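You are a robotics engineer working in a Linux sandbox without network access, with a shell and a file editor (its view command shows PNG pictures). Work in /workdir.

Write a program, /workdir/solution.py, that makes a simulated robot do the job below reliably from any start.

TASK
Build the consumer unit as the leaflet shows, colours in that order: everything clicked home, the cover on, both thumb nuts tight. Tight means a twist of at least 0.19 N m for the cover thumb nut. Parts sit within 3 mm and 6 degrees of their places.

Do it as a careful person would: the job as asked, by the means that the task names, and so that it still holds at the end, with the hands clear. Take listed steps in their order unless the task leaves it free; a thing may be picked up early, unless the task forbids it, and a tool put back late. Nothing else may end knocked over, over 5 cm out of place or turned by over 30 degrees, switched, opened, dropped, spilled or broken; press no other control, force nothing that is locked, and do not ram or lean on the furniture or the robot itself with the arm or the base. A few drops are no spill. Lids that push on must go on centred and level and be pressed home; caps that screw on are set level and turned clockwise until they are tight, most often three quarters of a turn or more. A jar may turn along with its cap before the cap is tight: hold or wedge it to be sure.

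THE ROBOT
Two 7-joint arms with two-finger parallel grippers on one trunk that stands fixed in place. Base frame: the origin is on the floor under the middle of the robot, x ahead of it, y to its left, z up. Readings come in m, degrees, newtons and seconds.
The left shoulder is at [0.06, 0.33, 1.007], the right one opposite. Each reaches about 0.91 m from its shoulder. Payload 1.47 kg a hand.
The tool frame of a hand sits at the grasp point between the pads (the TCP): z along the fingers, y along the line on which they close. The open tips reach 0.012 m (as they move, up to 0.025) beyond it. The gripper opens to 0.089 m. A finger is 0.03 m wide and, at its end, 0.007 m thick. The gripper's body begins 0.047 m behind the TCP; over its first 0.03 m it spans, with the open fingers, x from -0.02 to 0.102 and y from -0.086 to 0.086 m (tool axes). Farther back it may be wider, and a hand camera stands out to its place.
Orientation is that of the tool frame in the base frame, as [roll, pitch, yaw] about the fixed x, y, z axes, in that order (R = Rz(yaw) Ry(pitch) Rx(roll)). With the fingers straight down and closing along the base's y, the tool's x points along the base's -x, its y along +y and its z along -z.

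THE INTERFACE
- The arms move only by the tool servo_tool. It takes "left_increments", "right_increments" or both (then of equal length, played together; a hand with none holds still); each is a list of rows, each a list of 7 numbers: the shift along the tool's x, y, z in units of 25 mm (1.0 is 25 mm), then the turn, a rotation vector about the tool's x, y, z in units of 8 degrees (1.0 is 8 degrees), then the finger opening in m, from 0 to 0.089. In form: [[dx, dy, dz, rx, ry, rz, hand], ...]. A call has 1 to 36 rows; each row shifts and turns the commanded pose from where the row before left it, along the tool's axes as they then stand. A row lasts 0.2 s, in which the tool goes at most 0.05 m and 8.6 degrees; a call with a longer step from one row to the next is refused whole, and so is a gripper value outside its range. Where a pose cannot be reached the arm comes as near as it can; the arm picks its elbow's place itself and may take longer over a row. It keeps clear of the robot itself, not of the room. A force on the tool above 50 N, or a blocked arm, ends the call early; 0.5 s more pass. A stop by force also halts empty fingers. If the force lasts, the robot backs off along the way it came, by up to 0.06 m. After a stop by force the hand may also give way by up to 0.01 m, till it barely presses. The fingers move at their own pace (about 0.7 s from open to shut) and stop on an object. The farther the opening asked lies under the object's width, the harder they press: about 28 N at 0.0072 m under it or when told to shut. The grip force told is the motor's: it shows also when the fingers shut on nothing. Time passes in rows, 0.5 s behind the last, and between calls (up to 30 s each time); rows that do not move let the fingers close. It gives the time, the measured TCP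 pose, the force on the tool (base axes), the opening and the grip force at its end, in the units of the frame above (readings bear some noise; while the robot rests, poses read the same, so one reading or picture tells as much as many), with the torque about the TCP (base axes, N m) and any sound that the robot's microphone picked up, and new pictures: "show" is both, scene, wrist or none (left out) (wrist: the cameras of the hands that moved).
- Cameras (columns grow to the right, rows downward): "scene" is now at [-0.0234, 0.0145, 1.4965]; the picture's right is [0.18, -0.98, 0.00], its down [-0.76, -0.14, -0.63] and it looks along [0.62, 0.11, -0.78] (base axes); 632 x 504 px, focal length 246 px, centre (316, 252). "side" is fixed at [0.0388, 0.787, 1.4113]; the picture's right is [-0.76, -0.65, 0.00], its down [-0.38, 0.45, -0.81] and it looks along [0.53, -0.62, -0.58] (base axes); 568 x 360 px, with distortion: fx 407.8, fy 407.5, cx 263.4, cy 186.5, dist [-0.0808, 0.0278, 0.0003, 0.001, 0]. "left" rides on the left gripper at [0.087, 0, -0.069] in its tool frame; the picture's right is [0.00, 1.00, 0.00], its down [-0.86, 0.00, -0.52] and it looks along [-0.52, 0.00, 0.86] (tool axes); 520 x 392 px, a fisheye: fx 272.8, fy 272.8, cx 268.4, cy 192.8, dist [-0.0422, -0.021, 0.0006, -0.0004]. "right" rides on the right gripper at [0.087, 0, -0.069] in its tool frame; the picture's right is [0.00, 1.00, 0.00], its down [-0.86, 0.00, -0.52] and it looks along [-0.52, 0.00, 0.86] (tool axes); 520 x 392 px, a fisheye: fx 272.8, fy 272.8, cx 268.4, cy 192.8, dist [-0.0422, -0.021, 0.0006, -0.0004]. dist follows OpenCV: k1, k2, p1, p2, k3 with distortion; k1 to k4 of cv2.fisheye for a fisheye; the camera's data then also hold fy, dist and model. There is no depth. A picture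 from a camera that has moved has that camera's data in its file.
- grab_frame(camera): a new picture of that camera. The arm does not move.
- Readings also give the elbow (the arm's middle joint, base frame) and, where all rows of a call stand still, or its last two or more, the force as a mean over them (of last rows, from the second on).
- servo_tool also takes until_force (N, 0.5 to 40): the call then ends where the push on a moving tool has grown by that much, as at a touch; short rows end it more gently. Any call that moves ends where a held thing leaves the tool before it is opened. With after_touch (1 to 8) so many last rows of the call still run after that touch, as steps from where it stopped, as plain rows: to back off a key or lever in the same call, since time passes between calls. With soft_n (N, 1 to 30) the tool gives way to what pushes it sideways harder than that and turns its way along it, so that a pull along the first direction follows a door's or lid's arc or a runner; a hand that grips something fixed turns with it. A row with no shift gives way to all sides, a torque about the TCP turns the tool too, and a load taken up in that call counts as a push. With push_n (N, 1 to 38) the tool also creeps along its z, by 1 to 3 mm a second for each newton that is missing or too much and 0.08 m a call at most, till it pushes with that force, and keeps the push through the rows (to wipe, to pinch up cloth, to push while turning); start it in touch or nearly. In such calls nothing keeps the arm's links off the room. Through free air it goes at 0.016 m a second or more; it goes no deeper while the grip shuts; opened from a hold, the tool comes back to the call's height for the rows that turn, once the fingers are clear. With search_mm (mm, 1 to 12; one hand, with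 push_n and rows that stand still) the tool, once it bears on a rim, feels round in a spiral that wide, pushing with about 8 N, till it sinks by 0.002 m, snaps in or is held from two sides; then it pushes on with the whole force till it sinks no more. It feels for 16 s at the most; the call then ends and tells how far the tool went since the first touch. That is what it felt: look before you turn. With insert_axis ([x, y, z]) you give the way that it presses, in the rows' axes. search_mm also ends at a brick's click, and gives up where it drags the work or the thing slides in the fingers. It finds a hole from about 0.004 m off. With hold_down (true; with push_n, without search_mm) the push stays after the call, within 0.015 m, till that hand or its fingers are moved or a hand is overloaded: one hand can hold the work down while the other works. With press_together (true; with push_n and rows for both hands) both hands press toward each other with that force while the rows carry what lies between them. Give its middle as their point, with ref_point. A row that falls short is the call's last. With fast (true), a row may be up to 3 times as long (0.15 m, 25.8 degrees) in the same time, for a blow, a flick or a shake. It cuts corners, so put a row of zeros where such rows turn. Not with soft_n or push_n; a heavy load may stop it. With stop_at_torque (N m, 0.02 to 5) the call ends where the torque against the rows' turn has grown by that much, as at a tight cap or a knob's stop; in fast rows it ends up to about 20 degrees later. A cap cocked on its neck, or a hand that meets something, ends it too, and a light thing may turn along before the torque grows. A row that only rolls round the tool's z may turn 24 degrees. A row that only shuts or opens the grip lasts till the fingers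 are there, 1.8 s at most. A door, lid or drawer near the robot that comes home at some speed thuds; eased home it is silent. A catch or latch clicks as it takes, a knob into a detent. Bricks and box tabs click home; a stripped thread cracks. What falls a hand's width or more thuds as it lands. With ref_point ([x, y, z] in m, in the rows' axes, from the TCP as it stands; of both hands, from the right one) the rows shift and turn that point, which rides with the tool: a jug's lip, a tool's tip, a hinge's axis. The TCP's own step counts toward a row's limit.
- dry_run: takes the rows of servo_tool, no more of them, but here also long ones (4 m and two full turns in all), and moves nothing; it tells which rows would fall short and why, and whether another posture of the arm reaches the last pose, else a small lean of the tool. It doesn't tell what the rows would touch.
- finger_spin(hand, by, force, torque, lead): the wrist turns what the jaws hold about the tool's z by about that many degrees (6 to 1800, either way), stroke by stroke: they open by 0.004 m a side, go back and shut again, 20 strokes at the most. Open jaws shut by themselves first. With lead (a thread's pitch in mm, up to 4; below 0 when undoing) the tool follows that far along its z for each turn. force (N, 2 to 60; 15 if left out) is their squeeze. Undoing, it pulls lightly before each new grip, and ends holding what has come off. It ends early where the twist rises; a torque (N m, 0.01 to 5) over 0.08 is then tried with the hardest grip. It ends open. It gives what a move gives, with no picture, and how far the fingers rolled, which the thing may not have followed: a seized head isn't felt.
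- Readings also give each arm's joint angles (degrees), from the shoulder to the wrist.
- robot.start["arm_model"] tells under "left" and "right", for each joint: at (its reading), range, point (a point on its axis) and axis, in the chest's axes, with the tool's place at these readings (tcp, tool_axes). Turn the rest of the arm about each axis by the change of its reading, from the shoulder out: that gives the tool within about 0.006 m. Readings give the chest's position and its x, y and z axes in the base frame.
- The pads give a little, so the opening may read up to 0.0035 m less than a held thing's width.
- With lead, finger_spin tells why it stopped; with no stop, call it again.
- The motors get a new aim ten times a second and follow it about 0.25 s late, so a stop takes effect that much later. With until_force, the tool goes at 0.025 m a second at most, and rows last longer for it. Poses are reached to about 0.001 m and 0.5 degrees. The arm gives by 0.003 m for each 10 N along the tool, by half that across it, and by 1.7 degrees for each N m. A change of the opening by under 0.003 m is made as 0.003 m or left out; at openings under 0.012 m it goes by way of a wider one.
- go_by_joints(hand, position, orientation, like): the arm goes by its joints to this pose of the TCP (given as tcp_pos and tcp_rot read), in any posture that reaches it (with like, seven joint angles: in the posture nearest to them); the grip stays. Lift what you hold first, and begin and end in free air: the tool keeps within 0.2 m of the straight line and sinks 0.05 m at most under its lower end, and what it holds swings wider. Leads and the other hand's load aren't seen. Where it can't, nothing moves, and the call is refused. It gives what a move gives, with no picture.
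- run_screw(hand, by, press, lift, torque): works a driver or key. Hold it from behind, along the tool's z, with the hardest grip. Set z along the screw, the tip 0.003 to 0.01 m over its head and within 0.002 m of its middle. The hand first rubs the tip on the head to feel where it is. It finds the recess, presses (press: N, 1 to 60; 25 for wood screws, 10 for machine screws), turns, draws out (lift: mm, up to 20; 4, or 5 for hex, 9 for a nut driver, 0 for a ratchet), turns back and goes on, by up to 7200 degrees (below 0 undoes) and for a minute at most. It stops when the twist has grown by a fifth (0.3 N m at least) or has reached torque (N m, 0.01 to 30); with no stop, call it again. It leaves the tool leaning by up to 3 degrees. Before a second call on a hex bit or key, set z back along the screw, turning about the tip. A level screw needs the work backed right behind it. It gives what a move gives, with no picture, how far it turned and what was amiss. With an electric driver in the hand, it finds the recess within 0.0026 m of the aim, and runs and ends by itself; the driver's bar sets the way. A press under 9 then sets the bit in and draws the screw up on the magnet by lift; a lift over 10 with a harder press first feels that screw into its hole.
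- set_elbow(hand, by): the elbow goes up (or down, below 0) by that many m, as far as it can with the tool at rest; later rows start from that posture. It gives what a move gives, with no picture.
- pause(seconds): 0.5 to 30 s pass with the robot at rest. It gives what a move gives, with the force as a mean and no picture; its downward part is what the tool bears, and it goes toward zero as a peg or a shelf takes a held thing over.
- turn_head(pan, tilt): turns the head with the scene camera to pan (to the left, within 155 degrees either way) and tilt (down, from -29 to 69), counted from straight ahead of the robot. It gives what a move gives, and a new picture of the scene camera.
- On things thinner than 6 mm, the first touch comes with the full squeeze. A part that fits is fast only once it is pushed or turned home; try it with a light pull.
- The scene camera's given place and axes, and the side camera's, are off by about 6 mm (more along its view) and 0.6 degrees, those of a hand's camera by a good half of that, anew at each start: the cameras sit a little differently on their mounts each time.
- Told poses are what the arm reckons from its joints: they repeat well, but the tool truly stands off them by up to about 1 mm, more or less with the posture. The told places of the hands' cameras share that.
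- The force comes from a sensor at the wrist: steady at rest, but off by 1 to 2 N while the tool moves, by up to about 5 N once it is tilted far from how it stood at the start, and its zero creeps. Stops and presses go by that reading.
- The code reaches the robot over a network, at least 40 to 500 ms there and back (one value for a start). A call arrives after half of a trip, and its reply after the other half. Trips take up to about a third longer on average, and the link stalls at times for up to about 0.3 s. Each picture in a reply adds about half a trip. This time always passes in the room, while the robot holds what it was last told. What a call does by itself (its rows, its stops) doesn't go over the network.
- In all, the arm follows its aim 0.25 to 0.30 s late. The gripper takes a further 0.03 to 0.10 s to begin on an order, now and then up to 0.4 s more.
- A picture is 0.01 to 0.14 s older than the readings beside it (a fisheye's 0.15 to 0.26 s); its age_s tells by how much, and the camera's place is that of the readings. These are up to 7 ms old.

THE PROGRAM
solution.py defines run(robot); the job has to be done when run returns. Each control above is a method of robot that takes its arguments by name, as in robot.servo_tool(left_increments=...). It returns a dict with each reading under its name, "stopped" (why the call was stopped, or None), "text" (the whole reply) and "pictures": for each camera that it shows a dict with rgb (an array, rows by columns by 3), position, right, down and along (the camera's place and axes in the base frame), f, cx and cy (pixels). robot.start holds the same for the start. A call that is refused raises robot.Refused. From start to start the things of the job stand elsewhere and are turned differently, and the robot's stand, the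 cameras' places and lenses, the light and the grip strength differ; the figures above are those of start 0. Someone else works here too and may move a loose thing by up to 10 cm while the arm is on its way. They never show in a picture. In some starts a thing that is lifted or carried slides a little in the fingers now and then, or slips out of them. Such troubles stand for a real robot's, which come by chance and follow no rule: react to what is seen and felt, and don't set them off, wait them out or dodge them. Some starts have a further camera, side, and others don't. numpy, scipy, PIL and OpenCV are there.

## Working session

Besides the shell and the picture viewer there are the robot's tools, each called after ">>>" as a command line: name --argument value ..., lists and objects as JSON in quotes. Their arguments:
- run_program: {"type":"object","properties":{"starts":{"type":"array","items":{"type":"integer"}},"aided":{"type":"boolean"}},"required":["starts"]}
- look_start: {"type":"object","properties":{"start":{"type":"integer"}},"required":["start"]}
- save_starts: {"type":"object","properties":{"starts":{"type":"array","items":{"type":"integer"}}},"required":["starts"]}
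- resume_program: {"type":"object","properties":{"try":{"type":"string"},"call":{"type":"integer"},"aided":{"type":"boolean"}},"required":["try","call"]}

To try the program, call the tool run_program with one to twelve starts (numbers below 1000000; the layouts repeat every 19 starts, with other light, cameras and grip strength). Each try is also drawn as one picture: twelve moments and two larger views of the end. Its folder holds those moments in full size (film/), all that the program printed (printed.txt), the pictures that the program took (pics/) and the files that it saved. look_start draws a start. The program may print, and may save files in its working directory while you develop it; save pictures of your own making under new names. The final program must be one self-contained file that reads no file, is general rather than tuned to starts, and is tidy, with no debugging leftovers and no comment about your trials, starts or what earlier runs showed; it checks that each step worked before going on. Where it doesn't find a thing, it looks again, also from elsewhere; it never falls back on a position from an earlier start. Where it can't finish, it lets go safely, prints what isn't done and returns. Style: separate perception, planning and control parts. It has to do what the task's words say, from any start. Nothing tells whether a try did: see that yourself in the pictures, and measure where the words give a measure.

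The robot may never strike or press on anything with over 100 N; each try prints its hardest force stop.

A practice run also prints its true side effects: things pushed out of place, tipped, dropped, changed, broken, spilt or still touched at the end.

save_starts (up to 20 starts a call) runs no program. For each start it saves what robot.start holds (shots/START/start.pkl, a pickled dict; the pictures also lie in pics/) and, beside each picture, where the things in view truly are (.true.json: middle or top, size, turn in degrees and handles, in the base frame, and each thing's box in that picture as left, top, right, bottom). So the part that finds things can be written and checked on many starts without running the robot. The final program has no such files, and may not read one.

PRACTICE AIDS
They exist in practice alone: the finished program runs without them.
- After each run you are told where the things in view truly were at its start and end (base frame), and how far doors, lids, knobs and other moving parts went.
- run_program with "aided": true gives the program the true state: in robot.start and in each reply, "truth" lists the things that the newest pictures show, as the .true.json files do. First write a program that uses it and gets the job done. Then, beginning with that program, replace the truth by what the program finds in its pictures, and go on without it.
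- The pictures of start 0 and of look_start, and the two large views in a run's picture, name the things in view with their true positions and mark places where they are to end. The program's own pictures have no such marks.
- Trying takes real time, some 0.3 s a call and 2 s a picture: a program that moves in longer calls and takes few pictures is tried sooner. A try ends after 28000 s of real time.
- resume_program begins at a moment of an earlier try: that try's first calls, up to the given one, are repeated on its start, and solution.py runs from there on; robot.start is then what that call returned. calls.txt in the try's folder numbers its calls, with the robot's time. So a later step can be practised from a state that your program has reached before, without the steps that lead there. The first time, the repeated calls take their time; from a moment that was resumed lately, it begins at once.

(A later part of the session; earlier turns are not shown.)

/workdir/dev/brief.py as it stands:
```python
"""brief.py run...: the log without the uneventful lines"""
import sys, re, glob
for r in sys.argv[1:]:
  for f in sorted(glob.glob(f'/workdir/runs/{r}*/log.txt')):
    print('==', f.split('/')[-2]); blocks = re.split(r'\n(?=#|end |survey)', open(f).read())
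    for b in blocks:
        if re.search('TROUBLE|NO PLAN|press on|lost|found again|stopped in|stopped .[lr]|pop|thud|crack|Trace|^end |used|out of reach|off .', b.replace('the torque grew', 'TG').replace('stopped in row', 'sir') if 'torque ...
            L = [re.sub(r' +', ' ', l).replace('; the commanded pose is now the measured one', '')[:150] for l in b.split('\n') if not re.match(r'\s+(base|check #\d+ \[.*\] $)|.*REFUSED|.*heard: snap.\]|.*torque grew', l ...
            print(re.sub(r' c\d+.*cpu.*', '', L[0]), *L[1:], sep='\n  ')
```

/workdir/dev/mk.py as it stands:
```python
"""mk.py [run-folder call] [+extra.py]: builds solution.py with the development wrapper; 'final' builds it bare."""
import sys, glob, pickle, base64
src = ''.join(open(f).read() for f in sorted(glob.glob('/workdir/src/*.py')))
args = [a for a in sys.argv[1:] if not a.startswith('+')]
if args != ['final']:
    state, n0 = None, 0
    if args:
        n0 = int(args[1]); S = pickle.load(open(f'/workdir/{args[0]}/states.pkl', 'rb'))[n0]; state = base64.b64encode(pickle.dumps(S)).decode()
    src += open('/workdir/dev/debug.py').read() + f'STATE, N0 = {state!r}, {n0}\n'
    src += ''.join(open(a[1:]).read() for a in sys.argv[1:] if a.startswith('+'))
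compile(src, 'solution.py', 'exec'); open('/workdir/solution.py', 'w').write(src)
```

```bash
cd /workdir && grep -n -i -B6 -A4 "limit\|50 N\|blocked" runs/036_*/log.txt | cut -c1-230 | head -90
```

```text
runs/036_start101/log.txt-112-     feel 22.0 True [ 0.5 -0.2 -0.5] CLICK gap 44.8 tilt 1.5 F [ 1.7 -0.7  0.3]
runs/036_start101/log.txt-113-#412 t880 green breaker r0 [655. -77.] left w45 lean 10/10 roll -61/-73 FINAL tip [14.5  0.  52.7] c7.3 cpu3.6
runs/036_start101/log.txt-114-   check #417 [0.  0.6 0.  0.  0.  0.2] 
runs/036_start101/log.txt-115-   inhand [-1.3  0.3  0.7  0.3  0.5  0.2] [  0.9 157. ]  true [-0.5 -0.5  0.3] 0
runs/036_start101/log.txt-116-   base #423 [-0.3  0.1  0. ] [695.4 135.2]
runs/036_start101/log.txt-117-     feel 14 True [ 0.5 -0.2  4.4]  gap 44.8 tilt 0.2 F [0.  0.2 0.8]
runs/036_start101/log.txt:118:      #428 servo_tool ['heard: snap', 'stopped in row 14 (left hand): the force on the tool passed its limit at 50 N (the readings are from after the stop); the commanded pose is now the me']
runs/036_start101/log.txt-119-     feel 22.0 True [ 0.1 -0.6 -0.5] CLICK gap 44.8 tilt 1.8 F [0.8 0.2 1.7]
runs/036_start101/log.txt-120-#429 t917 cover r0 [698. 527.] left w28 lean 0/0 roll -40/28 FINAL tip [131.2 -13.8  25.8] c5.2 cpu0.5
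runs/036_start101/log.txt-121-   check #434 [0.4 0.  0.  0.  0.  0. ] 
runs/036_start101/log.txt-122-   inhand [-1.   0.3  0.5  0.  -0.1 -0.1] [  1. 145.]  true [0.6 0.3 0.3] 0
```

```bash
cd /workdir && python dev/mk.py final && cmp solution.py data/solution_035.py && cmp solution.py runs/035_start94/solution.py && echo "final restored, same as run 035"; python dev/brief.py 036 | cut -c1-170 | head -70
```

```text
final restored, same as run 035
== 036_start101
#185 t382 main switch r0 [540. 90.] left w45 lean 0/0 roll 42/99 FINAL tip [ 0. 0. 50.]
   inhand [ 0.5 -0.3 -0.4 -0.2 0.3 -0.3] [ 1. 161.] true [-0.4 -0. -0.6] 0
   feel 14 True [-0.8 -0.1 1. ] gap 44.8 tilt 0.3 F [0.1 1.4 0.2]
   feel 22.0 True [-0.6 0.2 1. ] gap 44.8 tilt 1.2 F [0.2 2.3 1. ]
   feel 30.0 True [-1.2 -0.4 -0.3] CLICK gap 44.8 tilt 2.5 F [-2.4 3.6 -0.4]
#280 t589 earth leakage module r0 [540. 90.] left w45 lean 0/0 roll 27/104 FINAL tip [ 3.7 0. 50. ]
   inhand [ 0. -0.1 -0.5 -0.3 -0.3 -0. ] [ 1. 87.] true [ 0. 0.2 -0.3] 0
   feel 14 True [-0.1 -0.2 1. ] gap 44.8 tilt 0.2 F [0. 0.5 0.7]
   feel 22.0 True [ 0.4 -0.7 1. ] gap 44.8 tilt 1.4 F [1.8 0.2 0.5]
   feel 30.0 True [-0.2 -0.3 -0.5] CLICK gap 44.8 tilt 2.2 F [-1.4 0.5 -0.1]
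#412 t880 green breaker r0 [655. -77.] left w45 lean 10/10 roll -61/-73 FINAL tip [14.5 0. 52.7]
   inhand [-1.3 0.3 0.7 0.3 0.5 0.2] [ 0.9 157. ] true [-0.5 -0.5 0.3] 0
   feel 14 True [ 0.5 -0.2 4.4] gap 44.8 tilt 0.2 F [0. 0.2 0.8]
   #428 servo_tool ['heard: snap', 'stopped in row 14 (left hand): the force on the tool passed its limit at 50 N (the readings are from after the stop)
   feel 22.0 True [ 0.1 -0.6 -0.5] CLICK gap 44.8 tilt 1.8 F [0.8 0.2 1.7]
#577 t1241 thumb nut r0 [754. -49.] right w24 lean 30/30 roll 79/7 FINAL tip [10.1 0. 9.7]
   picked gap 23.3
   inhand [ 0. 0.1 -0.7 0. -0.7 -0. ] [ 0.9 58. ] used true [-137.7 241.2 -25.5] 0
   feel 6 True [-1. -0.4 5. ] gap 23.3 tilt 0.2 F [0. 1.3 0.4]
   tighten False stroke 24 angle -45 gap 23.3 
   tighten True stroke 25 angle 16 gap 23.3 0.09 0.26 0.25 0.14 0.23 0.31 0.27
   force/gap 5/3 4/3 6/3 5/3 6/3 6/3 5/3 6/3 5/3 6/3 6/3 5/3 5/3 5/3 5/3 5/3 5/3 5/3 5/3 4/3 4/3 4/3 3/3 3/3 1/3 t1522
#700 t1523 blanking plate r0 [488. -2.] left w28 lean 0/0 roll -19/-65 FINAL tip [-8.7 0. 11.5]
   inhand [ 2.1 -0. -0.8 -0. -0.6 0. ] [ 1. 21.] true [ -42.1 -304.2 -107.7] 0
   feel 7 True [-0.4 0.5 6.4] gap 28.1 tilt 0.1 F [0.2 0.2 1.2]
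   feel 7 True [ 0.6 -0.6 1.3] gap 28.1 tilt 0.3 F [ 1.2 -0.3 2.5]
   feel 22.0 True [ 1.2 -0.3 0. ] CLICK gap 28.1 tilt 1.8 F [ 1.6 -0.3 2. ]
#721 t1562 blanking plate r0 [ 640. -260.] right w28 lean 10/10 roll 74/67 FINAL tip [ 8.8 0. 13.1]
   inhand [-0.9 0. -0.1 -0.1 1.9 0. ] [ 0.9 75. ] true [0.1 0.6 0.1] 0
   feel 7 True [0.1 0.7 1.5] gap 28.1 tilt 0.3 F [-0.5 0.4 0.2]
   feel 22.0 True [0.5 0.5 1.5] gap 28.1 tilt 1.2 F [0.1 0.6 1.3]
   feel 30.0 True [ 0.2 0.8 -2.6] CLICK gap 28.1 tilt 2.4 F [0.2 0.9 0.6]
end #742 t1606 cpu 134 loose [] unlatched 0
  
== 036_start99
#43 t74 cable grommet r0 [ 780. -143.] right w27 lean 10/10 roll 1/-41 FINAL tip [-8.5 0. 12.5]
   inhand [ 2.2 -0.1 -1.4 0.1 -2.1 0. ] [ 1. 41.] used true [-2.8 0.1 -0.7] 0
   feel 14 True [ 0.2 -0.2 1. ] gap 26.4 tilt 0.1 F [-1.6 -0.2 1.7]
   feel 22.0 True [ 0.4 -0.3 -0.9] CLICK gap 26.4 tilt 1.0 F [-0.6 -0.3 1. ]
#61 t138 cable grommet r0 [769. -75.] right w27 lean 10/10 roll -5/-35 FINAL tip [-6.2 0. 12.8]
   inhand [ 1.5 -0.1 -0.8 0.1 -0.8 0. ] [ 1. 50.] true [-1.7 0.7 -0.2] 0
   feel 14 True [0.5 1.3 4.9] gap 26.9 tilt 0.3 F [-0.1 0.7 0.3]
   feel 22.0 True [0.3 0.6 0.9] gap 26.9 tilt 1.2 F [0.4 0.2 1.8]
   feel 30.0 True [ 0.6 0.9 -2.7] CLICK gap 26.9 tilt 1.7 F [ 1.4 0.7 -0.2]
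#197 t394 main switch r0 [485. 85.] left w45 lean 0/0 roll 30/113 FINAL tip [ 0. 0. 50.]
   inhand [-0.7 -0.9 -0.1 -0.6 0.7 -0.3] [ 1. 179.] used true [0. 0.1 0.5] 0
   feel 14 True [0.5 0.4 0.7] gap 44.8 tilt 0.1 F [ 0.2 -0.2 0.8]
   feel 22.0 True [-0.3 0.7 -0.6] CLICK gap 44.8 tilt 1.7 F [ 1.2 -0.2 -1.8]
#259 t519 earth leakage module r0 [ 700. -525.] right w45 lean 0/0 roll -58/58 FINAL tip [ 3.7 0. 50. ]
   inhand [-0.1 -0.2 -0.8 -0.3 -0.2 0. ] [ 1. 87.] true [-2.2 0.7 -0.3] 0
   feel 14 True [ 0.7 -0.4 1. ] gap 44.8 tilt 0.1 F [-0.1 -1.3 -0.4]
   feel 22.0 True [ 0.5 -0.2 1.1] gap 44.8 tilt 1.2 F [ 0.2 -0.8 0.6]
   feel 30.0 True [ 0.6 -0.6 -0.5] CLICK gap 44.8 tilt 2.6 F [-3. -1.7 2. ]
#327 t653 yellow breaker r0 [ 580. -378.] right w45 lean 0/0 roll 85/65 FINAL tip [12.4 0. 50. ]
   inhand [-0.3 -0.8 0.5 -0.3 0. 0.2] [ 0.9 143. ] true [-1.1 0.1 -0.8] 0
   feel 14 True [-0.3 -0.4 6.8] gap 44.8 tilt 0.1 F [0.7 0.5 0.2]
   feel 21.0 True [-0.3 0.1 3.8] gap 44.8 tilt 1.5 F [ 1.1 0.6 -0.1]
   feel 22.0 True [-0.8 1. 1.6] gap 44.8 tilt 0.6 F [ 3.1 1.2 -3.8]
   feel 30.0 True [-0.3 1.4 0.2] CLICK gap 44.8 tilt 1.6 F [ 2.6 0.7 -2.3]
#396 t787 cover r0 [625. 390.] left w28 lean 20/20 roll 14/52 FINAL tip [131.2 -7.9 28.7]
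   inhand [-2. -0. 1.7 0.3 1.7 -0. ] [ 0.9 143. ] true [ 0.8 -0.3 -0.5] 0
   feel 6 True [ 0.2 -0.3 15. ] gap 27.2 tilt 0.7 F [-0.4 -0.1 -2.3]
   feel 6 True [ 1. 0. 15.5] gap 27.2 tilt 0.6 F [-0.3 -0.8 -3. ]
   feel 6 True [ 0.5 0.5 15.6] gap 27.2 tilt 0.3 F [-0.5 -0.5 -2.1]
   feel 6 True [ 0.3 -1.3 14.7] gap 27.2 tilt 1.1 F [ 2.7 -0.7 -2.8]
   feel 6 True [-0.7 -1. 15.3] gap 27.2 tilt 0.6 F [ 2.7 -0.9 -1.9]
   feel 6 True [-0. -1.9 15.5] gap 27.2 tilt 0.8 F [ 0.5 0.3 -1.1]
   feel 6 True [ 1.5 -0.2 14.3] gap 27.2 tilt 0.9 F [ 0.1 0.3 -2.1]
   feel 6 True [ 1.1 -0.4 14.1] gap 27.2 tilt 1.1 F [ 1.1 -0.6 -1.4]
```

```bash
cd /workdir && grep -h "tighten True" runs/036_*/log.txt | cut -c1-200; echo; grep -h "feel 22.0\|feel 30.0\|feel 37.0" runs/036_*/log.txt | awk '{print $2, $3, ($0 ~ /CLICK/ ? "click" : "-")}' | sort | uniq -c; grep -c "passed its limit" runs/03[2-6]*/log.txt
```

```text
     tighten True stroke 25 angle 28 gap 23.3 0.20 0.20 0.26 0.31
     tighten True stroke 25 angle 16 gap 23.3 0.09 0.26 0.25 0.14 0.23 0.31 0.27
     tighten True stroke 24 angle -39 gap 23.2 0.17 0.21 0.22 0.28 0.30
     tighten True stroke 25 angle 37 gap 23.2 0.27 0.31

      6 22.0 True -
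     21 22.0 True click
      6 30.0 True click
runs/032_start78/log.txt:1
runs/032_start81/log.txt:0
runs/032_start82/log.txt:0
runs/032_start83/log.txt:0
runs/032_start84/log.txt:0
runs/032_start85/log.txt:0
runs/032_start86/log.txt:0
runs/032_start87/log.txt:0
runs/032_start88/log.txt:0
runs/032_start89/log.txt:0
runs/033_start90/log.txt:0
runs/033_start91/log.txt:0
runs/033_start92/log.txt:0
runs/033_start93/log.txt:0
runs/034_start93/log.txt:0
runs/036_start101/log.txt:1
runs/036_start99/log.txt:0
```

```bash
cd /workdir && python dev/brief.py 036_start99 | cut -c1-170 | sed -n '24,110p'; grep -B4 -A2 "passed its limit" runs/032_start78/log.txt | cut -c1-200; ls -l --time-style=full-iso runs/036_*/log.txt runs/036_*/film.png runs/035_*/film.png | awk '{print $7, $9}'
```

```text
   feel 22.0 True [-0.8 1. 1.6] gap 44.8 tilt 0.6 F [ 3.1 1.2 -3.8]
   feel 30.0 True [-0.3 1.4 0.2] CLICK gap 44.8 tilt 1.6 F [ 2.6 0.7 -2.3]
#396 t787 cover r0 [625. 390.] left w28 lean 20/20 roll 14/52 FINAL tip [131.2 -7.9 28.7]
   inhand [-2. -0. 1.7 0.3 1.7 -0. ] [ 0.9 143. ] true [ 0.8 -0.3 -0.5] 0
   feel 6 True [ 0.2 -0.3 15. ] gap 27.2 tilt 0.7 F [-0.4 -0.1 -2.3]
   feel 6 True [ 1. 0. 15.5] gap 27.2 tilt 0.6 F [-0.3 -0.8 -3. ]
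   feel 6 True [ 0.5 0.5 15.6] gap 27.2 tilt 0.3 F [-0.5 -0.5 -2.1]
   feel 6 True [ 0.3 -1.3 14.7] gap 27.2 tilt 1.1 F [ 2.7 -0.7 -2.8]
   feel 6 True [-0.7 -1. 15.3] gap 27.2 tilt 0.6 F [ 2.7 -0.9 -1.9]
   feel 6 True [-0. -1.9 15.5] gap 27.2 tilt 0.8 F [ 0.5 0.3 -1.1]
   feel 6 True [ 1.5 -0.2 14.3] gap 27.2 tilt 0.9 F [ 0.1 0.3 -2.1]
   feel 6 True [ 1.1 -0.4 14.1] gap 27.2 tilt 1.1 F [ 1.1 -0.6 -1.4]
   feel 6 True [ 1.4 -0.3 14.7] gap 27.2 tilt 0.6 F [-0.2 -0.2 -2.3]
   feel 6 True [ 0.1 1.4 16. ] gap 27.2 tilt 0.4 F [ 0.5 -0.5 -2. ]
   feel 6 True [ 0.6 1.6 16. ] gap 27.2 tilt 0.5 F [ 0.7 -0.3 -1.8]
   feel 6 True [ 0.4 0.6 15.8] gap 27.2 tilt 0.3 F [-1.6 -0.1 -2.3]
   feel 6 True [-1.7 -0.3 14.6] gap 27.2 tilt 0.8 F [ 0.4 -0.1 -1.9]
   feel 6 True [-0.9 -0.6 14.5] gap 27.2 tilt 0.8 F [ 0.2 0.7 -2.2]
   feel 6 True [-1.2 -0.3 15.1] gap 27.2 tilt 0.6 F [ 0.3 0.2 -1.6]
   feel 6 True [ 1.6 0. 14.8] gap 27.2 tilt 0.7 F [-0.3 0.5 -2.5]
   feel 6 True [ 1.3 -0.1 14.9] gap 27.2 tilt 0.6 F [-0.6 -0.3 -3.6]
   feel 6 True [ 1. 1.4 16.1] gap 27.2 tilt 0.4 F [ 0.3 0. -1.6]
   feel 6 True [-1.3 0.3 15.6] gap 27.2 tilt 0.3 F [ 0. 0. -2.]
   feel 6 True [-0.9 0.9 16.2] gap 27.2 tilt 0.4 F [ 0.1 0.1 -1.3]
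   feel 6 True [-0.9 0.6 15.1] gap 27.2 tilt 0.4 F [-0.2 0.3 -2. ]
   TROUBLE in lower_over the part does not go down to its place
   feel 5 False [-404.7 -21.8 -20.9] gap 27.2 tilt 0.2 F [ 0.2 -0.1 -3.7]
   feel 3 True [-405.3 -21.3 -26.2] gap 27.2 tilt 0.5 F [-0.1 0.3 -1.6]
   fallen #516 0.97 [624.1 390.7 761. ] [-0.0, -0.0, 1.0]
   fallen #524 1.04 [623.9 390.9 761.2] [-0.0, 0.0, 1.0]
   found again #524 cover [625. 390.] -> [623.9 390.9 761. ] 0 flat [ 0.1 -0.9 -0. ] 0
#536 t1013 cover r0 [600. 355.] left w28 lean 20/20 roll 23/52 FINAL tip [131.2 -8.8 31.1]
   inhand [-1.5 -0.1 0.5 0.3 0.8 0. ] [ 0.9 150. ] true [ 1. -0.5 -0.4] 0
   feel 6 True [ 0.4 0.3 16.1] gap 27.2 tilt 0.5 F [ 0.2 -0.4 -1.9]
   feel 6 True [-0. -0.1 15.9] gap 27.2 tilt 0.6 F [ 0.6 -0.5 -2.7]
   feel 6 True [-0.2 -0.1 15.3] gap 27.2 tilt 0.5 F [-0.3 0. -1.8]
   feel 6 True [ 0.5 -1.1 14.5] gap 27.2 tilt 1.1 F [ 2.5 -0.4 -1.5]
   feel 6 True [ 0.7 -1.2 14.6] gap 27.2 tilt 0.9 F [ 0.5 -0.4 -1.6]
   feel 6 True [-0.2 -0.6 14.5] gap 27.2 tilt 1.0 F [ 0.8 0.1 -1.4]
   feel 6 True [ 0.6 -0.7 11.8] gap 27.2 tilt 1.1 F [ 1.7 -0.2 -2.1]
   feel 6 True [ 1. -0.6 3.4] gap 27.2 tilt 1.0 F [ 2.4 -0.7 -2. ]
   confirm #597 True [ 1. 1400.] [ 0. -0. 0. 0. 0. 0.] [-1. -0.2 0.5] 0
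#835 t1594 blanking plate r0 [ 489. -397.] right w28 lean 0/0 roll 16/70 FINAL tip [-8.7 0. 11.5]
   inhand [-0.5 -0. -1.4 -0. 3.7 0.1] [ 1. 77.] used true [-1. -0.5 -0.6] 0
   feel 7 True [ 0.3 -0. 6.1] gap 28.0 tilt 0.1 F [-0.6 -0.1 0.9]
   feel 7 True [ 0.6 -0.3 0.5] gap 28.0 tilt 0.2 F [-0.5 -1.1 2.1]
   feel 22.0 True [ 0.5 -0.6 -1.5] CLICK gap 28.0 tilt 1.2 F [ 2. -0.4 0.3]
#855 t1628 blanking plate r0 [ 492. -500.] right w28 lean 0/0 roll 83/71 FINAL tip [-8.7 0. 11.5]
   inhand [ 1.2 0. -1.8 0.1 -0.6 -0.1] [ 0.6 79. ] true [ -1.6 19. -35.4] 0
   feel 7 True [-0.3 0.1 7.8] gap 28.0 tilt 0.1 F [-0.9 -0.3 0.8]
   feel 7 True [-0.4 -0.6 1.9] gap 28.0 tilt 0.1 F [-0.3 0.9 1.9]
   feel 22.0 True [-0.6 -0.5 0.8] CLICK gap 28.0 tilt 1.3 F [-0.7 0.7 1.1]
end #879 t1663 cpu 140 loose [] unlatched 0
  
   inhand [-0.2  0.1 -0.6 -0.1 -0.4 -0.3] [  0.9 216. ]  true [-0.   0.6 -0.6] 0
   base #424 [-0.3 -0.  -0. ] [695.1  35.2]
     feel 14 True [0.  0.3 4.6]  gap 44.8 tilt 0.3 F [ 1.7  0.4 -0.7]
     feel 22.0 True [-0.1  0.3  3.1]  gap 44.8 tilt 1.9 F [ 0.6 -0.5  0.7]
      #430 servo_tool ['heard: snap', 'stopped in row 15 (right hand): the force on the tool passed its limit at 50 N (the readings are from after the stop); the commanded pose is now the m']
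     feel 30.0 True [ 0.3  0.5 -0.3] CLICK gap 44.8 tilt 2.5 F [ 1.3 -0.3  0.3]
#431 t923 yellow breaker r0 [ 717. -281.] right w45 lean 0/0 roll 87/63 FINAL tip [12.4  0.  50. ] c5.1 cpu0.8
00:00:00.000000000 runs/035_start100/film.png
00:00:00.000000000 runs/035_start101/film.png
00:00:00.000000000 runs/035_start102/film.png
00:00:00.000000000 runs/035_start103/film.png
00:00:00.000000000 runs/035_start94/film.png
00:00:00.000000000 runs/035_start95/film.png
00:00:00.000000000 runs/035_start96/film.png
00:00:00.000000000 runs/035_start97/film.png
00:00:00.000000000 runs/035_start98/film.png
00:00:00.000000000 runs/035_start99/film.png
00:00:00.000000000 runs/036_start101/film.png
18:47:48.928515875 runs/036_start101/log.txt
00:00:00.000000000 runs/036_start99/film.png
18:50:36.975105601 runs/036_start99/log.txt
```

>>> run_program --starts '[104,105,106,107,108,109,110,111,112,113]'

```text
start 104: the program ran to its end; ended at 1985 s after 948 calls; force stops 0; side effects: none; picture: runs/037_start104/film.png
truly, at the start (base frame, m): consumer unit cover middle [0.72, 0.411, 0.761], turned -15.0 degrees; main switch module middle [0.854, -0.353, 0.758], turned 169.0 degrees; surge module middle [0.67, -0.49, 0.749], turned -47.0 degrees; earth leakage module middle [0.677, -0.371, 0.758], turned -14.0 degrees; purple breaker middle [0.635, -0.257, 0.778], turned -91.0 degrees; purple breaker middle [0.506, -0.181, 0.778], turned -95.0 degrees; blue breaker middle [0.761, -0.208, 0.778], turned -86.0 degrees; yellow breaker middle [0.676, -0.297, 0.778], turned -92.0 degrees; green breaker middle [0.633, -0.201, 0.778], turned -69.0 degrees; green breaker middle [0.509, -0.22, 0.778], turned -90.0 degrees; neutral bar middle [0.63, 0.25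, 0.747], turned 176.0 degrees; earth bar middle [0.501, 0.071, 0.747], turned 95.0 degrees; cable grommet middle [0.515, 0.183, 0.751], turned 176.0 degrees; cable grommet middle [0.488, -0.352, 0.751], turned 141.0 degrees; blanking plate middle [0.516, -0.099, 0.75], turned -16.0 degrees; cover thumb nut middle [0.554, -0.021, 0.747], turned 131.0 degrees
truly, at the end (base frame, m): consumer unit cover middle [0.695, 0.035, 0.788], turned -90.0 degrees; main switch module middle [0.683, 0.134, 0.793], turned -90.0 degrees; surge module middle [0.684, 0.107, 0.789], turned -90.0 degrees; earth leakage module middle [0.683, 0.08, 0.793], turned -90.0 degrees; purple breaker middle [0.683, 0.054, 0.793], turned -90.0 degrees; purple breaker middle [0.683, 0.035, 0.793], turned -90.0 degrees; blue breaker middle [0.683, 0.017, 0.793], turned -90.0 degrees; yellow breaker middle [0.683, -0.001, 0.793], turned -90.0 degrees; green breaker middle [0.683, -0.037, 0.794], turned -90.0 degrees; green breaker middle [0.683, -0.02, 0.793], turned -90.0 degrees; neutral bar middle [0.757, 0.113, 0.76], turned -90.0 degrees; earth bar middle [0.757, 0.007, 0.76], turned 90.0 degrees; cable grommet middle [0.62, 0.065, 0.752], turned 176.0 degrees; cable grommet middle [0.62, -0.005, 0.752], turned 108.0 degrees; blanking plate middle [0.684, -0.073, 0.811], turned 90.0 degrees; cover thumb nut middle [0.623, 0.155, 0.816], turned 105.0 degrees

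start 105: the program ran to its end; ended at 2288 s after 866 calls; force stops 0; side effects: none; picture: runs/037_start105/film.png
truly, at the start (base frame, m): consumer unit cover middle [0.591, 0.383, 0.761], turned 98.0 degrees; main switch module middle [0.73, -0.251, 0.778], turned -83.0 degrees; surge module middle [0.869, -0.331, 0.749], turned -104.0 degrees; earth leakage module middle [0.492, -0.475, 0.758], turned -70.0 degrees; purple breaker middle [0.604, -0.312, 0.778], turned -91.0 degrees; purple breaker middle [0.453, -0.135, 0.778], turned -78.0 degrees; blue breaker middle [0.763, -0.319, 0.778], turned -101.0 degrees; yellow breaker middle [0.587, -0.393, 0.778], turned -83.0 degrees; green breaker middle [0.584, -0.201, 0.778], turned -95.0 degrees; green breaker middle [0.577, -0.264, 0.778], turned -76.0 degrees; neutral bar middle [0.504, 0.079, 0.747], turned -1.0 degrees; earth bar middle [0.765, 0.042, 0.747], turned -106.0 degrees; cable grommet middle [0.73, -0.182, 0.751], turned 36.0 degrees; cable grommet middle [0.414, -0.249, 0.751], turned 172.0 degrees; blanking plate middle [0.733, -0.382, 0.75], turned 133.0 degrees; cover thumb nut middle [0.488, -0.251, 0.747], turned 117.0 degrees
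truly, at the end (base frame, m): consumer unit cover middle [0.644, -0.015, 0.788], turned -90.0 degrees; main switch module middle [0.633, 0.084, 0.793], turned -90.0 degrees; surge module middle [0.633, 0.057, 0.788], turned -90.0 degrees; earth leakage module middle [0.633, 0.03, 0.793], turned -90.0 degrees; purple breaker middle [0.633, -0.015, 0.793], turned -90.0 degrees; purple breaker middle [0.633, 0.003, 0.793], turned -90.0 degrees; blue breaker middle [0.633, -0.033, 0.793], turned -90.0 degrees; yellow breaker middle [0.633, -0.051, 0.793], turned -90.0 degrees; green breaker middle [0.633, -0.069, 0.793], turned -90.0 degrees; green breaker middle [0.633, -0.087, 0.793], turned -90.0 degrees; neutral bar middle [0.707, 0.063, 0.76], turned 90.0 degrees; earth bar middle [0.707, -0.043, 0.76], turned 90.0 degrees; cable grommet middle [0.57, -0.055, 0.752], turned -8.0 degrees; blanking plate middle [0.632, -0.123, 0.811], turned -90.0 degrees; cover thumb nut middle [0.711, -0.135, 0.816], turned 162.0 degrees; blanking plate middle [0.632, -0.105, 0.811], turned 90.0 degrees

start 106: the program ran to its end; ended at 1742 s after 885 calls; force stops 0; side effects: none; picture: runs/037_start106/film.png
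truly, at the start (base frame, m): consumer unit cover middle [0.768, 0.386, 0.761], turned 70.0 degrees; main switch module middle [0.865, -0.337, 0.758], turned -63.0 degrees; surge module middle [0.496, -0.43, 0.749], turned 31.0 degrees; earth leakage module middle [0.606, -0.396, 0.758], turned 101.0 degrees; purple breaker middle [0.628, -0.285, 0.778], turned -73.0 degrees; purple breaker middle [0.521, -0.244, 0.778], turned -74.0 degrees; blue breaker middle [0.759, -0.227, 0.778], turned -102.0 degrees; yellow breaker middle [0.739, -0.333, 0.778], turned -114.0 degrees; green breaker middle [0.653, -0.212, 0.778], turned -89.0 degrees; green breaker middle [0.52, -0.305, 0.778], turned -104.0 degrees; neutral bar middle [0.815, -0.134, 0.747], turned -109.0 degrees; earth bar middle [0.523, -0.082, 0.747], turned 114.0 degrees; cable grommet middle [0.552, -0.189, 0.751], turned 72.0 degrees; cable grommet middle [0.583, -0.492, 0.751], turned 66.0 degrees; blanking plate middle [0.848, -0.441, 0.75], turned 111.0 degrees; cover thumb nut middle [0.594, 0.221, 0.747], turned 103.0 degrees
truly, at the end (base frame, m): consumer unit cover middle [0.695, -0.016, 0.788], turned -90.0 degrees; main switch module middle [0.683, 0.084, 0.793], turned -90.0 degrees; surge module middle [0.683, 0.057, 0.788], turned -90.0 degrees; earth leakage module middle [0.683, 0.03, 0.793], turned -90.0 degrees; purple breaker middle [0.683, -0.015, 0.793], turned -90.0 degrees; purple breaker middle [0.683, 0.003, 0.793], turned -90.0 degrees; blue breaker middle [0.683, -0.033, 0.793], turned -90.0 degrees; yellow breaker middle [0.683, -0.051, 0.793], turned -90.0 degrees; green breaker middle [0.683, -0.087, 0.793], turned -90.0 degrees; green breaker middle [0.683, -0.069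, 0.793], turned -90.0 degrees; neutral bar middle [0.757, 0.063, 0.76], turned 90.0 degrees; earth bar middle [0.757, -0.043, 0.76], turned 90.0 degrees; cable grommet middle [0.62, 0.015, 0.752], turned 27.0 degrees; cable grommet middle [0.62, -0.055, 0.752], turned 66.0 degrees; blanking plate middle [0.684, -0.124, 0.811], turned -90.0 degrees; cover thumb nut middle [0.623, 0.105, 0.816], turned 58.0 degrees

start 107: the program ran to its end; ended at 2710 s after 1393 calls; force stops 1, the hardest at 50 N; side effects: none; picture: runs/037_start107/film.png
truly, at the start (base frame, m): consumer unit cover middle [0.665, 0.433, 0.761], turned 172.0 degrees; main switch module middle [0.767, -0.187, 0.758], turned -82.0 degrees; surge module middle [0.694, -0.406, 0.749], turned -142.0 degrees; earth leakage module middle [0.576, -0.493, 0.758], turned 175.0 degrees; purple breaker middle [0.649, -0.256, 0.778], turned -104.0 degrees; purple breaker middle [0.534, -0.179, 0.778], turned -92.0 degrees; blue breaker middle [0.765, -0.3, 0.778], turned -73.0 degrees; yellow breaker middle [0.574, -0.329, 0.778], turned -107.0 degrees; green breaker middle [0.648, -0.188, 0.778], turned -68.0 degrees; green breaker middle [0.533, -0.242, 0.778], turned -79.0 degrees; neutral bar middle [0.635, 0.223, 0.747], turned -167.0 degrees; earth bar middle [0.49, 0.006, 0.747], turned 76.0 degrees; cable grommet middle [0.487, -0.31, 0.751], turned -24.0 degrees; cable grommet middle [0.537, -0.088, 0.751], turned -96.0 degrees; blanking plate middle [0.822, -0.415, 0.75], turned 163.0 degrees; cover thumb nut middle [0.532, 0.143, 0.747], turned -46.0 degrees
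truly, at the end (base frame, m): consumer unit cover middle [0.695, 0.034, 0.788], turned -90.0 degrees; main switch module middle [0.683, 0.134, 0.793], turned -90.0 degrees; surge module middle [0.682, 0.107, 0.789], turned -90.0 degrees; earth leakage module middle [0.683, 0.08, 0.793], turned -90.0 degrees; purple breaker middle [0.683, 0.035, 0.793], turned -91.0 degrees; purple breaker middle [0.683, 0.053, 0.793], turned -91.0 degrees; blue breaker middle [0.683, 0.017, 0.793], turned -90.0 degrees; yellow breaker middle [0.683, -0.001, 0.793], turned -90.0 degrees; green breaker middle [0.683, -0.037, 0.793], turned -90.0 degrees; green breaker middle [0.683, -0.019, 0.793], turned -90.0 degrees; neutral bar middle [0.757, 0.113, 0.76], turned 90.0 degrees; earth bar middle [0.757, 0.007, 0.76], turned 90.0 degrees; cable grommet middle [0.62, -0.005, 0.752], turned -54.0 degrees; cable grommet middle [0.62, 0.065, 0.752], turned -96.0 degrees; blanking plate middle [0.683, -0.074, 0.811], turned -90.0 degrees; cover thumb nut middle [0.623, 0.155, 0.816], turned -75.0 degrees

start 108: the program ran to its end; ended at 1920 s after 898 calls; force stops 0; side effects: none; picture: runs/037_start108/film.png
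truly, at the start (base frame, m): consumer unit cover middle [0.653, 0.574, 0.761], turned 69.0 degrees; main switch module middle [0.758, -0.073, 0.758], turned -1.0 degrees; surge module middle [0.528, -0.335, 0.749], turned -103.0 degrees; earth leakage module middle [0.47, -0.226, 0.758], turned 102.0 degrees; purple breaker middle [0.601, -0.118, 0.778], turned -86.0 degrees; purple breaker middle [0.459, -0.022, 0.778], turned -94.0 degrees; blue breaker middle [0.744, -0.188, 0.778], turned -118.0 degrees; yellow breaker middle [0.594, -0.169, 0.778], turned -94.0 degrees; green breaker middle [0.603, -0.074, 0.778], turned -79.0 degrees; green breaker middle [0.487, -0.102, 0.778], turned -93.0 degrees; neutral bar middle [0.463, 0.346, 0.747], turned -50.0 degrees; earth bar middle [0.486, 0.222, 0.747], turned -86.0 degrees; cable grommet middle [0.434, 0.171, 0.751], turned -136.0 degrees; cable grommet middle [0.568, 0.296, 0.751], turned 133.0 degrees; blanking plate middle [0.48, 0.036, 0.75], turned 27.0 degrees; cover thumb nut middle [0.406, -0.089, 0.747], turned 108.0 degrees
truly, at the end (base frame, m): consumer unit cover middle [0.645, 0.134, 0.788], turned -90.0 degrees; main switch module middle [0.633, 0.234, 0.793], turned -90.0 degrees; surge module middle [0.633, 0.207, 0.788], turned -90.0 degrees; earth leakage module middle [0.633, 0.18, 0.793], turned -90.0 degrees; purple breaker middle [0.633, 0.135, 0.793], turned -90.0 degrees; purple breaker middle [0.633, 0.153, 0.793], turned -90.0 degrees; blue breaker middle [0.633, 0.117, 0.793], turned -90.0 degrees; yellow breaker middle [0.633, 0.099, 0.793], turned -90.0 degrees; green breaker middle [0.633, 0.063, 0.793], turned -91.0 degrees; green breaker middle [0.633, 0.081, 0.793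], turned -90.0 degrees; neutral bar middle [0.707, 0.213, 0.76], turned 90.0 degrees; earth bar middle [0.707, 0.107, 0.76], turned 90.0 degrees; cable grommet middle [0.57, 0.165, 0.752], turned -136.0 degrees; cable grommet middle [0.57, 0.095, 0.752], turned 107.0 degrees; blanking plate middle [0.634, 0.044, 0.811], turned 90.0 degrees; cover thumb nut middle [0.711, 0.015, 0.816], turned 109.0 degrees

start 109: the program ran to its end; ended at 1615 s after 781 calls; force stops 0; side effects: none; picture: runs/037_start109/film.png
truly, at the start (base frame, m): consumer unit cover middle [0.668, 0.515, 0.761], turned 73.0 degrees; main switch module middle [0.797, -0.062, 0.758], turned 28.0 degrees; surge module middle [0.821, -0.284, 0.749], turned 87.0 degrees; earth leakage module middle [0.556, -0.297, 0.758], turned 34.0 degrees; purple breaker middle [0.654, -0.133, 0.778], turned -64.0 degrees; purple breaker middle [0.504, -0.091, 0.778], turned -84.0 degrees; blue breaker middle [0.752, -0.153, 0.778], turned -90.0 degrees; yellow breaker middle [0.617, -0.197, 0.778], turned -79.0 degrees; green breaker middle [0.628, -0.075, 0.778], turned -94.0 degrees; green breaker middle [0.51, -0.168, 0.778], turned -99.0 degrees; neutral bar middle [0.583, -0.017, 0.747], turned -31.0 degrees; earth bar middle [0.56, 0.186, 0.747], turned 82.0 degrees; cable grommet middle [0.506, 0.265, 0.751], turned 110.0 degrees; cable grommet middle [0.467, -0.273, 0.751], turned 25.0 degrees; blanking plate middle [0.502, -0.024, 0.75], turned -160.0 degrees; cover thumb nut middle [0.56, 0.067, 0.747], turned 30.0 degrees
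truly, at the end (base frame, m): consumer unit cover middle [0.695, 0.134, 0.788], turned -90.0 degrees; main switch module middle [0.683, 0.234, 0.793], turned -90.0 degrees; surge module middle [0.683, 0.207, 0.788], turned -90.0 degrees; earth leakage module middle [0.683, 0.18, 0.793], turned -90.0 degrees; purple breaker middle [0.683, 0.135, 0.793], turned -90.0 degrees; purple breaker middle [0.683, 0.153, 0.793], turned -90.0 degrees; blue breaker middle [0.683, 0.117, 0.793], turned -90.0 degrees; yellow breaker middle [0.683, 0.099, 0.793], turned -90.0 degrees; green breaker middle [0.683, 0.064, 0.793], turned -90.0 degrees; green breaker middle [0.683, 0.081, 0.793], turned -89.0 degrees; neutral bar middle [0.757, 0.213, 0.76], turned -90.0 degrees; earth bar middle [0.757, 0.107, 0.76], turned 90.0 degrees; cable grommet middle [0.62, 0.165, 0.752], turned 110.0 degrees; cable grommet middle [0.62, 0.095, 0.752], turned 26.0 degrees; blanking plate middle [0.684, 0.044, 0.811], turned 90.0 degrees; cover thumb nut middle [0.761, 0.015, 0.816], turned 33.0 degrees

start 110: the program ran to its end; ended at 1885 s after 799 calls; force stops 0; side effects: none; picture: runs/037_start110/film.png
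truly, at the start (base frame, m): consumer unit cover middle [0.651, 0.473, 0.761], turned -19.0 degrees; main switch module middle [0.782, -0.151, 0.758], turned -114.0 degrees; surge module middle [0.713, -0.372, 0.749], turned 63.0 degrees; earth leakage module middle [0.529, -0.358, 0.758], turned 140.0 degrees; purple breaker middle [0.642, -0.183, 0.778], turned -98.0 degrees; purple breaker middle [0.527, -0.137, 0.778], turned -106.0 degrees; blue breaker middle [0.807, -0.229, 0.778], turned -107.0 degrees; yellow breaker middle [0.675, -0.276, 0.778], turned -84.0 degrees; green breaker middle [0.642, -0.117, 0.778], turned -82.0 degrees; green breaker middle [0.499, -0.186, 0.778], turned -93.0 degrees; neutral bar middle [0.531, 0.183, 0.747], turned -166.0 degrees; earth bar middle [0.548, 0.028, 0.747], turned -71.0 degrees; cable grommet middle [0.589, -0.231, 0.751], turned -177.0 degrees; cable grommet middle [0.481, -0.047, 0.751], turned -51.0 degrees; blanking plate middle [0.902, -0.216, 0.75], turned -5.0 degrees; cover thumb nut middle [0.535, 0.246, 0.747], turned 44.0 degrees
truly, at the end (base frame, m): consumer unit cover middle [0.695, 0.084, 0.788], turned -90.0 degrees; main switch module middle [0.683, 0.184, 0.793], turned -90.0 degrees; surge module middle [0.683, 0.157, 0.788], turned -90.0 degrees; earth leakage module middle [0.683, 0.13, 0.792], turned -90.0 degrees; purple breaker middle [0.683, 0.085, 0.793], turned -90.0 degrees; purple breaker middle [0.683, 0.103, 0.793], turned -90.0 degrees; blue breaker middle [0.683, 0.067, 0.793], turned -90.0 degrees; yellow breaker middle [0.683, 0.049, 0.793], turned -90.0 degrees; green breaker middle [0.683, 0.013, 0.793], turned -90.0 degrees; green breaker middle [0.683, 0.031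, 0.793], turned -90.0 degrees; neutral bar middle [0.757, 0.163, 0.76], turned 90.0 degrees; earth bar middle [0.757, 0.057, 0.76], turned 90.0 degrees; cable grommet middle [0.62, 0.045, 0.752], turned 153.0 degrees; cable grommet middle [0.62, 0.115, 0.752], turned -51.0 degrees; blanking plate middle [0.684, -0.024, 0.811], turned 90.0 degrees; cover thumb nut middle [0.761, -0.035, 0.816], turned 5.0 degrees

start 111: the program ran to its end; ended at 1503 s after 680 calls; force stops 0; side effects: none; picture: runs/037_start111/film.png
truly, at the start (base frame, m): consumer unit cover middle [0.617, 0.517, 0.761], turned -121.0 degrees; main switch module middle [0.829, -0.045, 0.758], turned -61.0 degrees; surge module middle [0.684, -0.377, 0.749], turned -59.0 degrees; earth leakage module middle [0.871, -0.166, 0.758], turned 96.0 degrees; purple breaker middle [0.604, -0.149, 0.778], turned -88.0 degrees; purple breaker middle [0.489, -0.048, 0.778], turned -79.0 degrees; blue breaker middle [0.747, -0.128, 0.778], turned -92.0 degrees; yellow breaker middle [0.64, -0.207, 0.778], turned -116.0 degrees; green breaker middle [0.623, -0.083, 0.778], turned -107.0 degrees; green breaker middle [0.495, -0.111, 0.778], turned -100.0 degrees; neutral bar middle [0.448, 0.182, 0.747], turned -17.0 degrees; earth bar middle [0.476, 0.041, 0.747], turned -122.0 degrees; cable grommet middle [0.766, 0.067, 0.751], turned -9.0 degrees; cable grommet middle [0.449, -0.241, 0.751], turned -62.0 degrees; blanking plate middle [0.696, -0.277, 0.75], turned -55.0 degrees; cover thumb nut middle [0.508, 0.125, 0.747], turned -73.0 degrees
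truly, at the end (base frame, m): consumer unit cover middle [0.645, 0.134, 0.788], turned -90.0 degrees; main switch module middle [0.633, 0.234, 0.793], turned -90.0 degrees; surge module middle [0.633, 0.207, 0.788], turned -90.0 degrees; earth leakage module middle [0.633, 0.18, 0.793], turned -90.0 degrees; purple breaker middle [0.633, 0.135, 0.793], turned -90.0 degrees; purple breaker middle [0.633, 0.153, 0.793], turned -90.0 degrees; blue breaker middle [0.633, 0.117, 0.793], turned -90.0 degrees; yellow breaker middle [0.633, 0.099, 0.793], turned -90.0 degrees; green breaker middle [0.633, 0.063, 0.793], turned -90.0 degrees; green breaker middle [0.633, 0.081, 0.793], turned -90.0 degrees; neutral bar middle [0.707, 0.213, 0.76], turned 90.0 degrees; earth bar middle [0.707, 0.107, 0.76], turned 90.0 degrees; cable grommet middle [0.57, 0.095, 0.752], turned 6.0 degrees; cable grommet middle [0.57, 0.165, 0.752], turned -62.0 degrees; blanking plate middle [0.633, 0.044, 0.811], turned 90.0 degrees; cover thumb nut middle [0.573, 0.255, 0.816], turned -93.0 degrees

start 112: the program ran to its end; ended at 1692 s after 733 calls; force stops 0; side effects: none; picture: runs/037_start112/film.png
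truly, at the start (base frame, m): consumer unit cover middle [0.655, 0.423, 0.761], turned 70.0 degrees; main switch module middle [0.779, -0.154, 0.758], turned 86.0 degrees; surge module middle [0.555, -0.433, 0.749], turned 167.0 degrees; earth leakage module middle [0.708, -0.45, 0.758], turned -18.0 degrees; purple breaker middle [0.654, -0.253, 0.778], turned -99.0 degrees; purple breaker middle [0.515, -0.195, 0.778], turned -96.0 degrees; blue breaker middle [0.798, -0.27, 0.778], turned -111.0 degrees; yellow breaker middle [0.658, -0.331, 0.778], turned -94.0 degrees; green breaker middle [0.614, -0.157, 0.778], turned -121.0 degrees; green breaker middle [0.509, -0.237, 0.778], turned -87.0 degrees; neutral bar middle [0.509, 0.069, 0.752], turned -88.0 degrees; earth bar middle [0.466, -0.014, 0.747], turned 87.0 degrees; cable grommet middle [0.565, 0.154, 0.751], turned 96.0 degrees; cable grommet middle [0.561, 0.018, 0.751], turned -71.0 degrees; blanking plate middle [0.56, -0.32, 0.75], turned 100.0 degrees; cover thumb nut middle [0.552, 0.093, 0.747], turned 10.0 degrees
truly, at the end (base frame, m): consumer unit cover middle [0.695, 0.035, 0.788], turned -90.0 degrees; main switch module middle [0.683, 0.134, 0.793], turned -90.0 degrees; surge module middle [0.683, 0.107, 0.788], turned -90.0 degrees; earth leakage module middle [0.683, 0.08, 0.793], turned -90.0 degrees; purple breaker middle [0.683, 0.053, 0.793], turned -90.0 degrees; purple breaker middle [0.683, 0.035, 0.793], turned -90.0 degrees; blue breaker middle [0.683, 0.017, 0.793], turned -90.0 degrees; yellow breaker middle [0.683, -0.001, 0.793], turned -90.0 degrees; green breaker middle [0.683, -0.019, 0.793], turned -90.0 degrees; green breaker middle [0.683, -0.037, 0.793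], turned -90.0 degrees; neutral bar middle [0.757, 0.113, 0.76], turned -90.0 degrees; earth bar middle [0.757, 0.007, 0.76], turned 90.0 degrees; cable grommet middle [0.62, -0.005, 0.752], turned 97.0 degrees; cable grommet middle [0.62, 0.065, 0.752], turned -71.0 degrees; blanking plate middle [0.684, -0.055, 0.811], turned -90.0 degrees; cover thumb nut middle [0.761, -0.085, 0.816], turned 50.0 degrees

start 113: the program ran to its end; ended at 1778 s after 788 calls; force stops 0; side effects: none; picture: runs/037_start113/film.png
truly, at the start (base frame, m): consumer unit cover middle [0.645, 0.537, 0.761], turned 174.0 degrees; main switch module middle [0.616, -0.293, 0.758], turned -126.0 degrees; surge module middle [0.476, -0.305, 0.749], turned -178.0 degrees; earth leakage module middle [0.768, -0.31, 0.758], turned -123.0 degrees; purple breaker middle [0.649, -0.095, 0.778], turned -66.0 degrees; purple breaker middle [0.512, -0.023, 0.778], turned -125.0 degrees; blue breaker middle [0.738, -0.034, 0.778], turned -102.0 degrees; yellow breaker middle [0.583, -0.187, 0.778], turned -57.0 degrees; green breaker middle [0.621, -0.026, 0.778], turned -94.0 degrees; green breaker middle [0.499, -0.097, 0.778], turned -89.0 degrees; neutral bar middle [0.483, 0.076, 0.747], turned 106.0 degrees; earth bar middle [0.569, 0.15, 0.747], turned -61.0 degrees; cable grommet middle [0.535, 0.272, 0.751], turned -24.0 degrees; cable grommet middle [0.824, 0.308, 0.751], turned 68.0 degrees; blanking plate middle [0.467, -0.177, 0.75], turned 121.0 degrees; cover thumb nut middle [0.547, 0.059, 0.747], turned -62.0 degrees
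truly, at the end (base frame, m): consumer unit cover middle [0.695, 0.185, 0.788], turned -90.0 degrees; main switch module middle [0.683, 0.284, 0.793], turned -90.0 degrees; surge module middle [0.683, 0.256, 0.788], turned -90.0 degrees; earth leakage module middle [0.683, 0.23, 0.793], turned -90.0 degrees; purple breaker middle [0.683, 0.185, 0.793], turned -90.0 degrees; purple breaker middle [0.683, 0.203, 0.793], turned -90.0 degrees; blue breaker middle [0.683, 0.167, 0.793], turned -90.0 degrees; yellow breaker middle [0.683, 0.149, 0.793], turned -90.0 degrees; green breaker middle [0.683, 0.113, 0.793], turned -90.0 degrees; green breaker middle [0.683, 0.131, 0.793], turned -90.0 degrees; neutral bar middle [0.757, 0.263, 0.76], turned -90.0 degrees; earth bar middle [0.757, 0.157, 0.76], turned -90.0 degrees; cable grommet middle [0.62, 0.215, 0.752], turned -24.0 degrees; cable grommet middle [0.62, 0.145, 0.752], turned 68.0 degrees; blanking plate middle [0.683, 0.095, 0.811], turned 90.0 degrees; cover thumb nut middle [0.761, 0.065, 0.816], turned -50.0 degrees
```

```bash
cd /workdir; for d in runs/037_*; do echo "$d printed: $(wc -c < $d/printed.txt) bytes; same file: $(cmp -s $d/solution.py solution.py && echo yes)"; done; python - <<'EOF'
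import cv2, glob, numpy as np, os, json
tiles=[]
for n in range(104,114):
    f=sorted(glob.glob(f'runs/037_start{n}/film/*.png'))[-1]; im=cv2.imread(f); h,w=im.shape[:2]
    hsv=cv2.cvtColor(im,cv2.COLOR_BGR2HSV); m=((hsv[...,1]>110)&(hsv[...,0]>35)&(hsv[...,0]<130)&(hsv[...,2]>60)).astype(np.uint8); m[:int(h*.42)]=0; m[int(h*.62):]=0
    ys,xs=np.nonzero(m); cx,cy=int(np.median(xs)),int(np.median(ys))
    c=im[cy-32:cy+38,cx-65:cx+50]; c=cv2.resize(c,None,fx=3.5,fy=3.5,interpolation=cv2.INTER_CUBIC); cv2.putText(c,str(n),(5,22),0,0.7,(0,255,255),2); tiles.append(c)
tiles+= [tiles[0]*0]*2
cv2.imwrite('v/a.png',np.vstack([np.hstack(tiles[i:i+3]) for i in range(0,12,3)]))
# bursts of pictures: survey, the look round the cover, and searches
for d in sorted(glob.glob('runs/035_*')+glob.glob('runs/037_*'), key=lambda s:int(s.split('start')[1])):
    ns=sorted(int(os.path.basename(f).split('_')[0]) for f in glob.glob(d+'/pics/*.png') if not os.path.basename(f).startswith('000'))
    groups=[[ns[0]]]
    for a in ns[1:]:
        groups[-1].append(a) if a-groups[-1][-1]<=5 else groups.append([a])
    print(d[-8:], len(ns), [(g[0],len(g)) for g in groups if len(g)>=3])
EOF
```

```text
runs/037_start104 printed: 0 bytes; same file: yes
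runs/037_start105 printed: 0 bytes; same file: yes
runs/037_start106 printed: 0 bytes; same file: yes
runs/037_start107 printed: 0 bytes; same file: yes
runs/037_start108 printed: 0 bytes; same file: yes
runs/037_start109 printed: 0 bytes; same file: yes
runs/037_start110 printed: 0 bytes; same file: yes
runs/037_start111 printed: 0 bytes; same file: yes
runs/037_start112 printed: 0 bytes; same file: yes
runs/037_start113 printed: 0 bytes; same file: yes
_start94 113 [(7, 19), (124, 7), (301, 9), (331, 9), (468, 7), (514, 8), (638, 5)]
_start95 102 [(7, 5), (23, 14), (71, 7), (245, 8), (413, 8), (454, 8), (629, 5)]
_start96 110 [(7, 18), (603, 8), (631, 8), (657, 8), (786, 8), (817, 8), (890, 5)]
_start97 68 [(7, 19), (478, 5)]
_start98 68 [(7, 19), (507, 5)]
_start99 73 [(7, 5), (23, 13), (202, 9), (511, 5)]
start100 65 [(7, 18), (433, 5)]
start101 68 [(7, 19), (492, 5)]
start102 122 [(7, 5), (23, 13), (254, 16), (305, 8), (394, 9), (531, 8), (556, 8), (581, 8), (628, 5)]
start103 70 [(7, 19), (502, 5)]
start104 107 [(7, 19), (94, 8), (182, 8), (216, 8), (499, 8), (696, 5)]
start105 115 [(8, 18), (143, 7), (314, 15), (461, 8), (583, 8), (615, 5), (903, 8)]
start106 95 [(7, 5), (23, 13), (143, 7), (527, 5), (694, 8), (723, 8)]
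start107 133 [(7, 19), (612, 8), (645, 5), (668, 8), (802, 8), (950, 8), (1077, 8), (1117, 5), (1141, 8), (1173, 5)]
start108 103 [(7, 5), (23, 14), (93, 8), (285, 8), (352, 8), (601, 5), (893, 8)]
start109 79 [(7, 19), (302, 8), (555, 5)]
start110 91 [(7, 19), (195, 8), (225, 8), (347, 7), (559, 5)]
start111 65 [(7, 18), (448, 5)]
start112 66 [(7, 19), (480, 5)]
start113 79 [(7, 19), (129, 7), (521, 5)]
```

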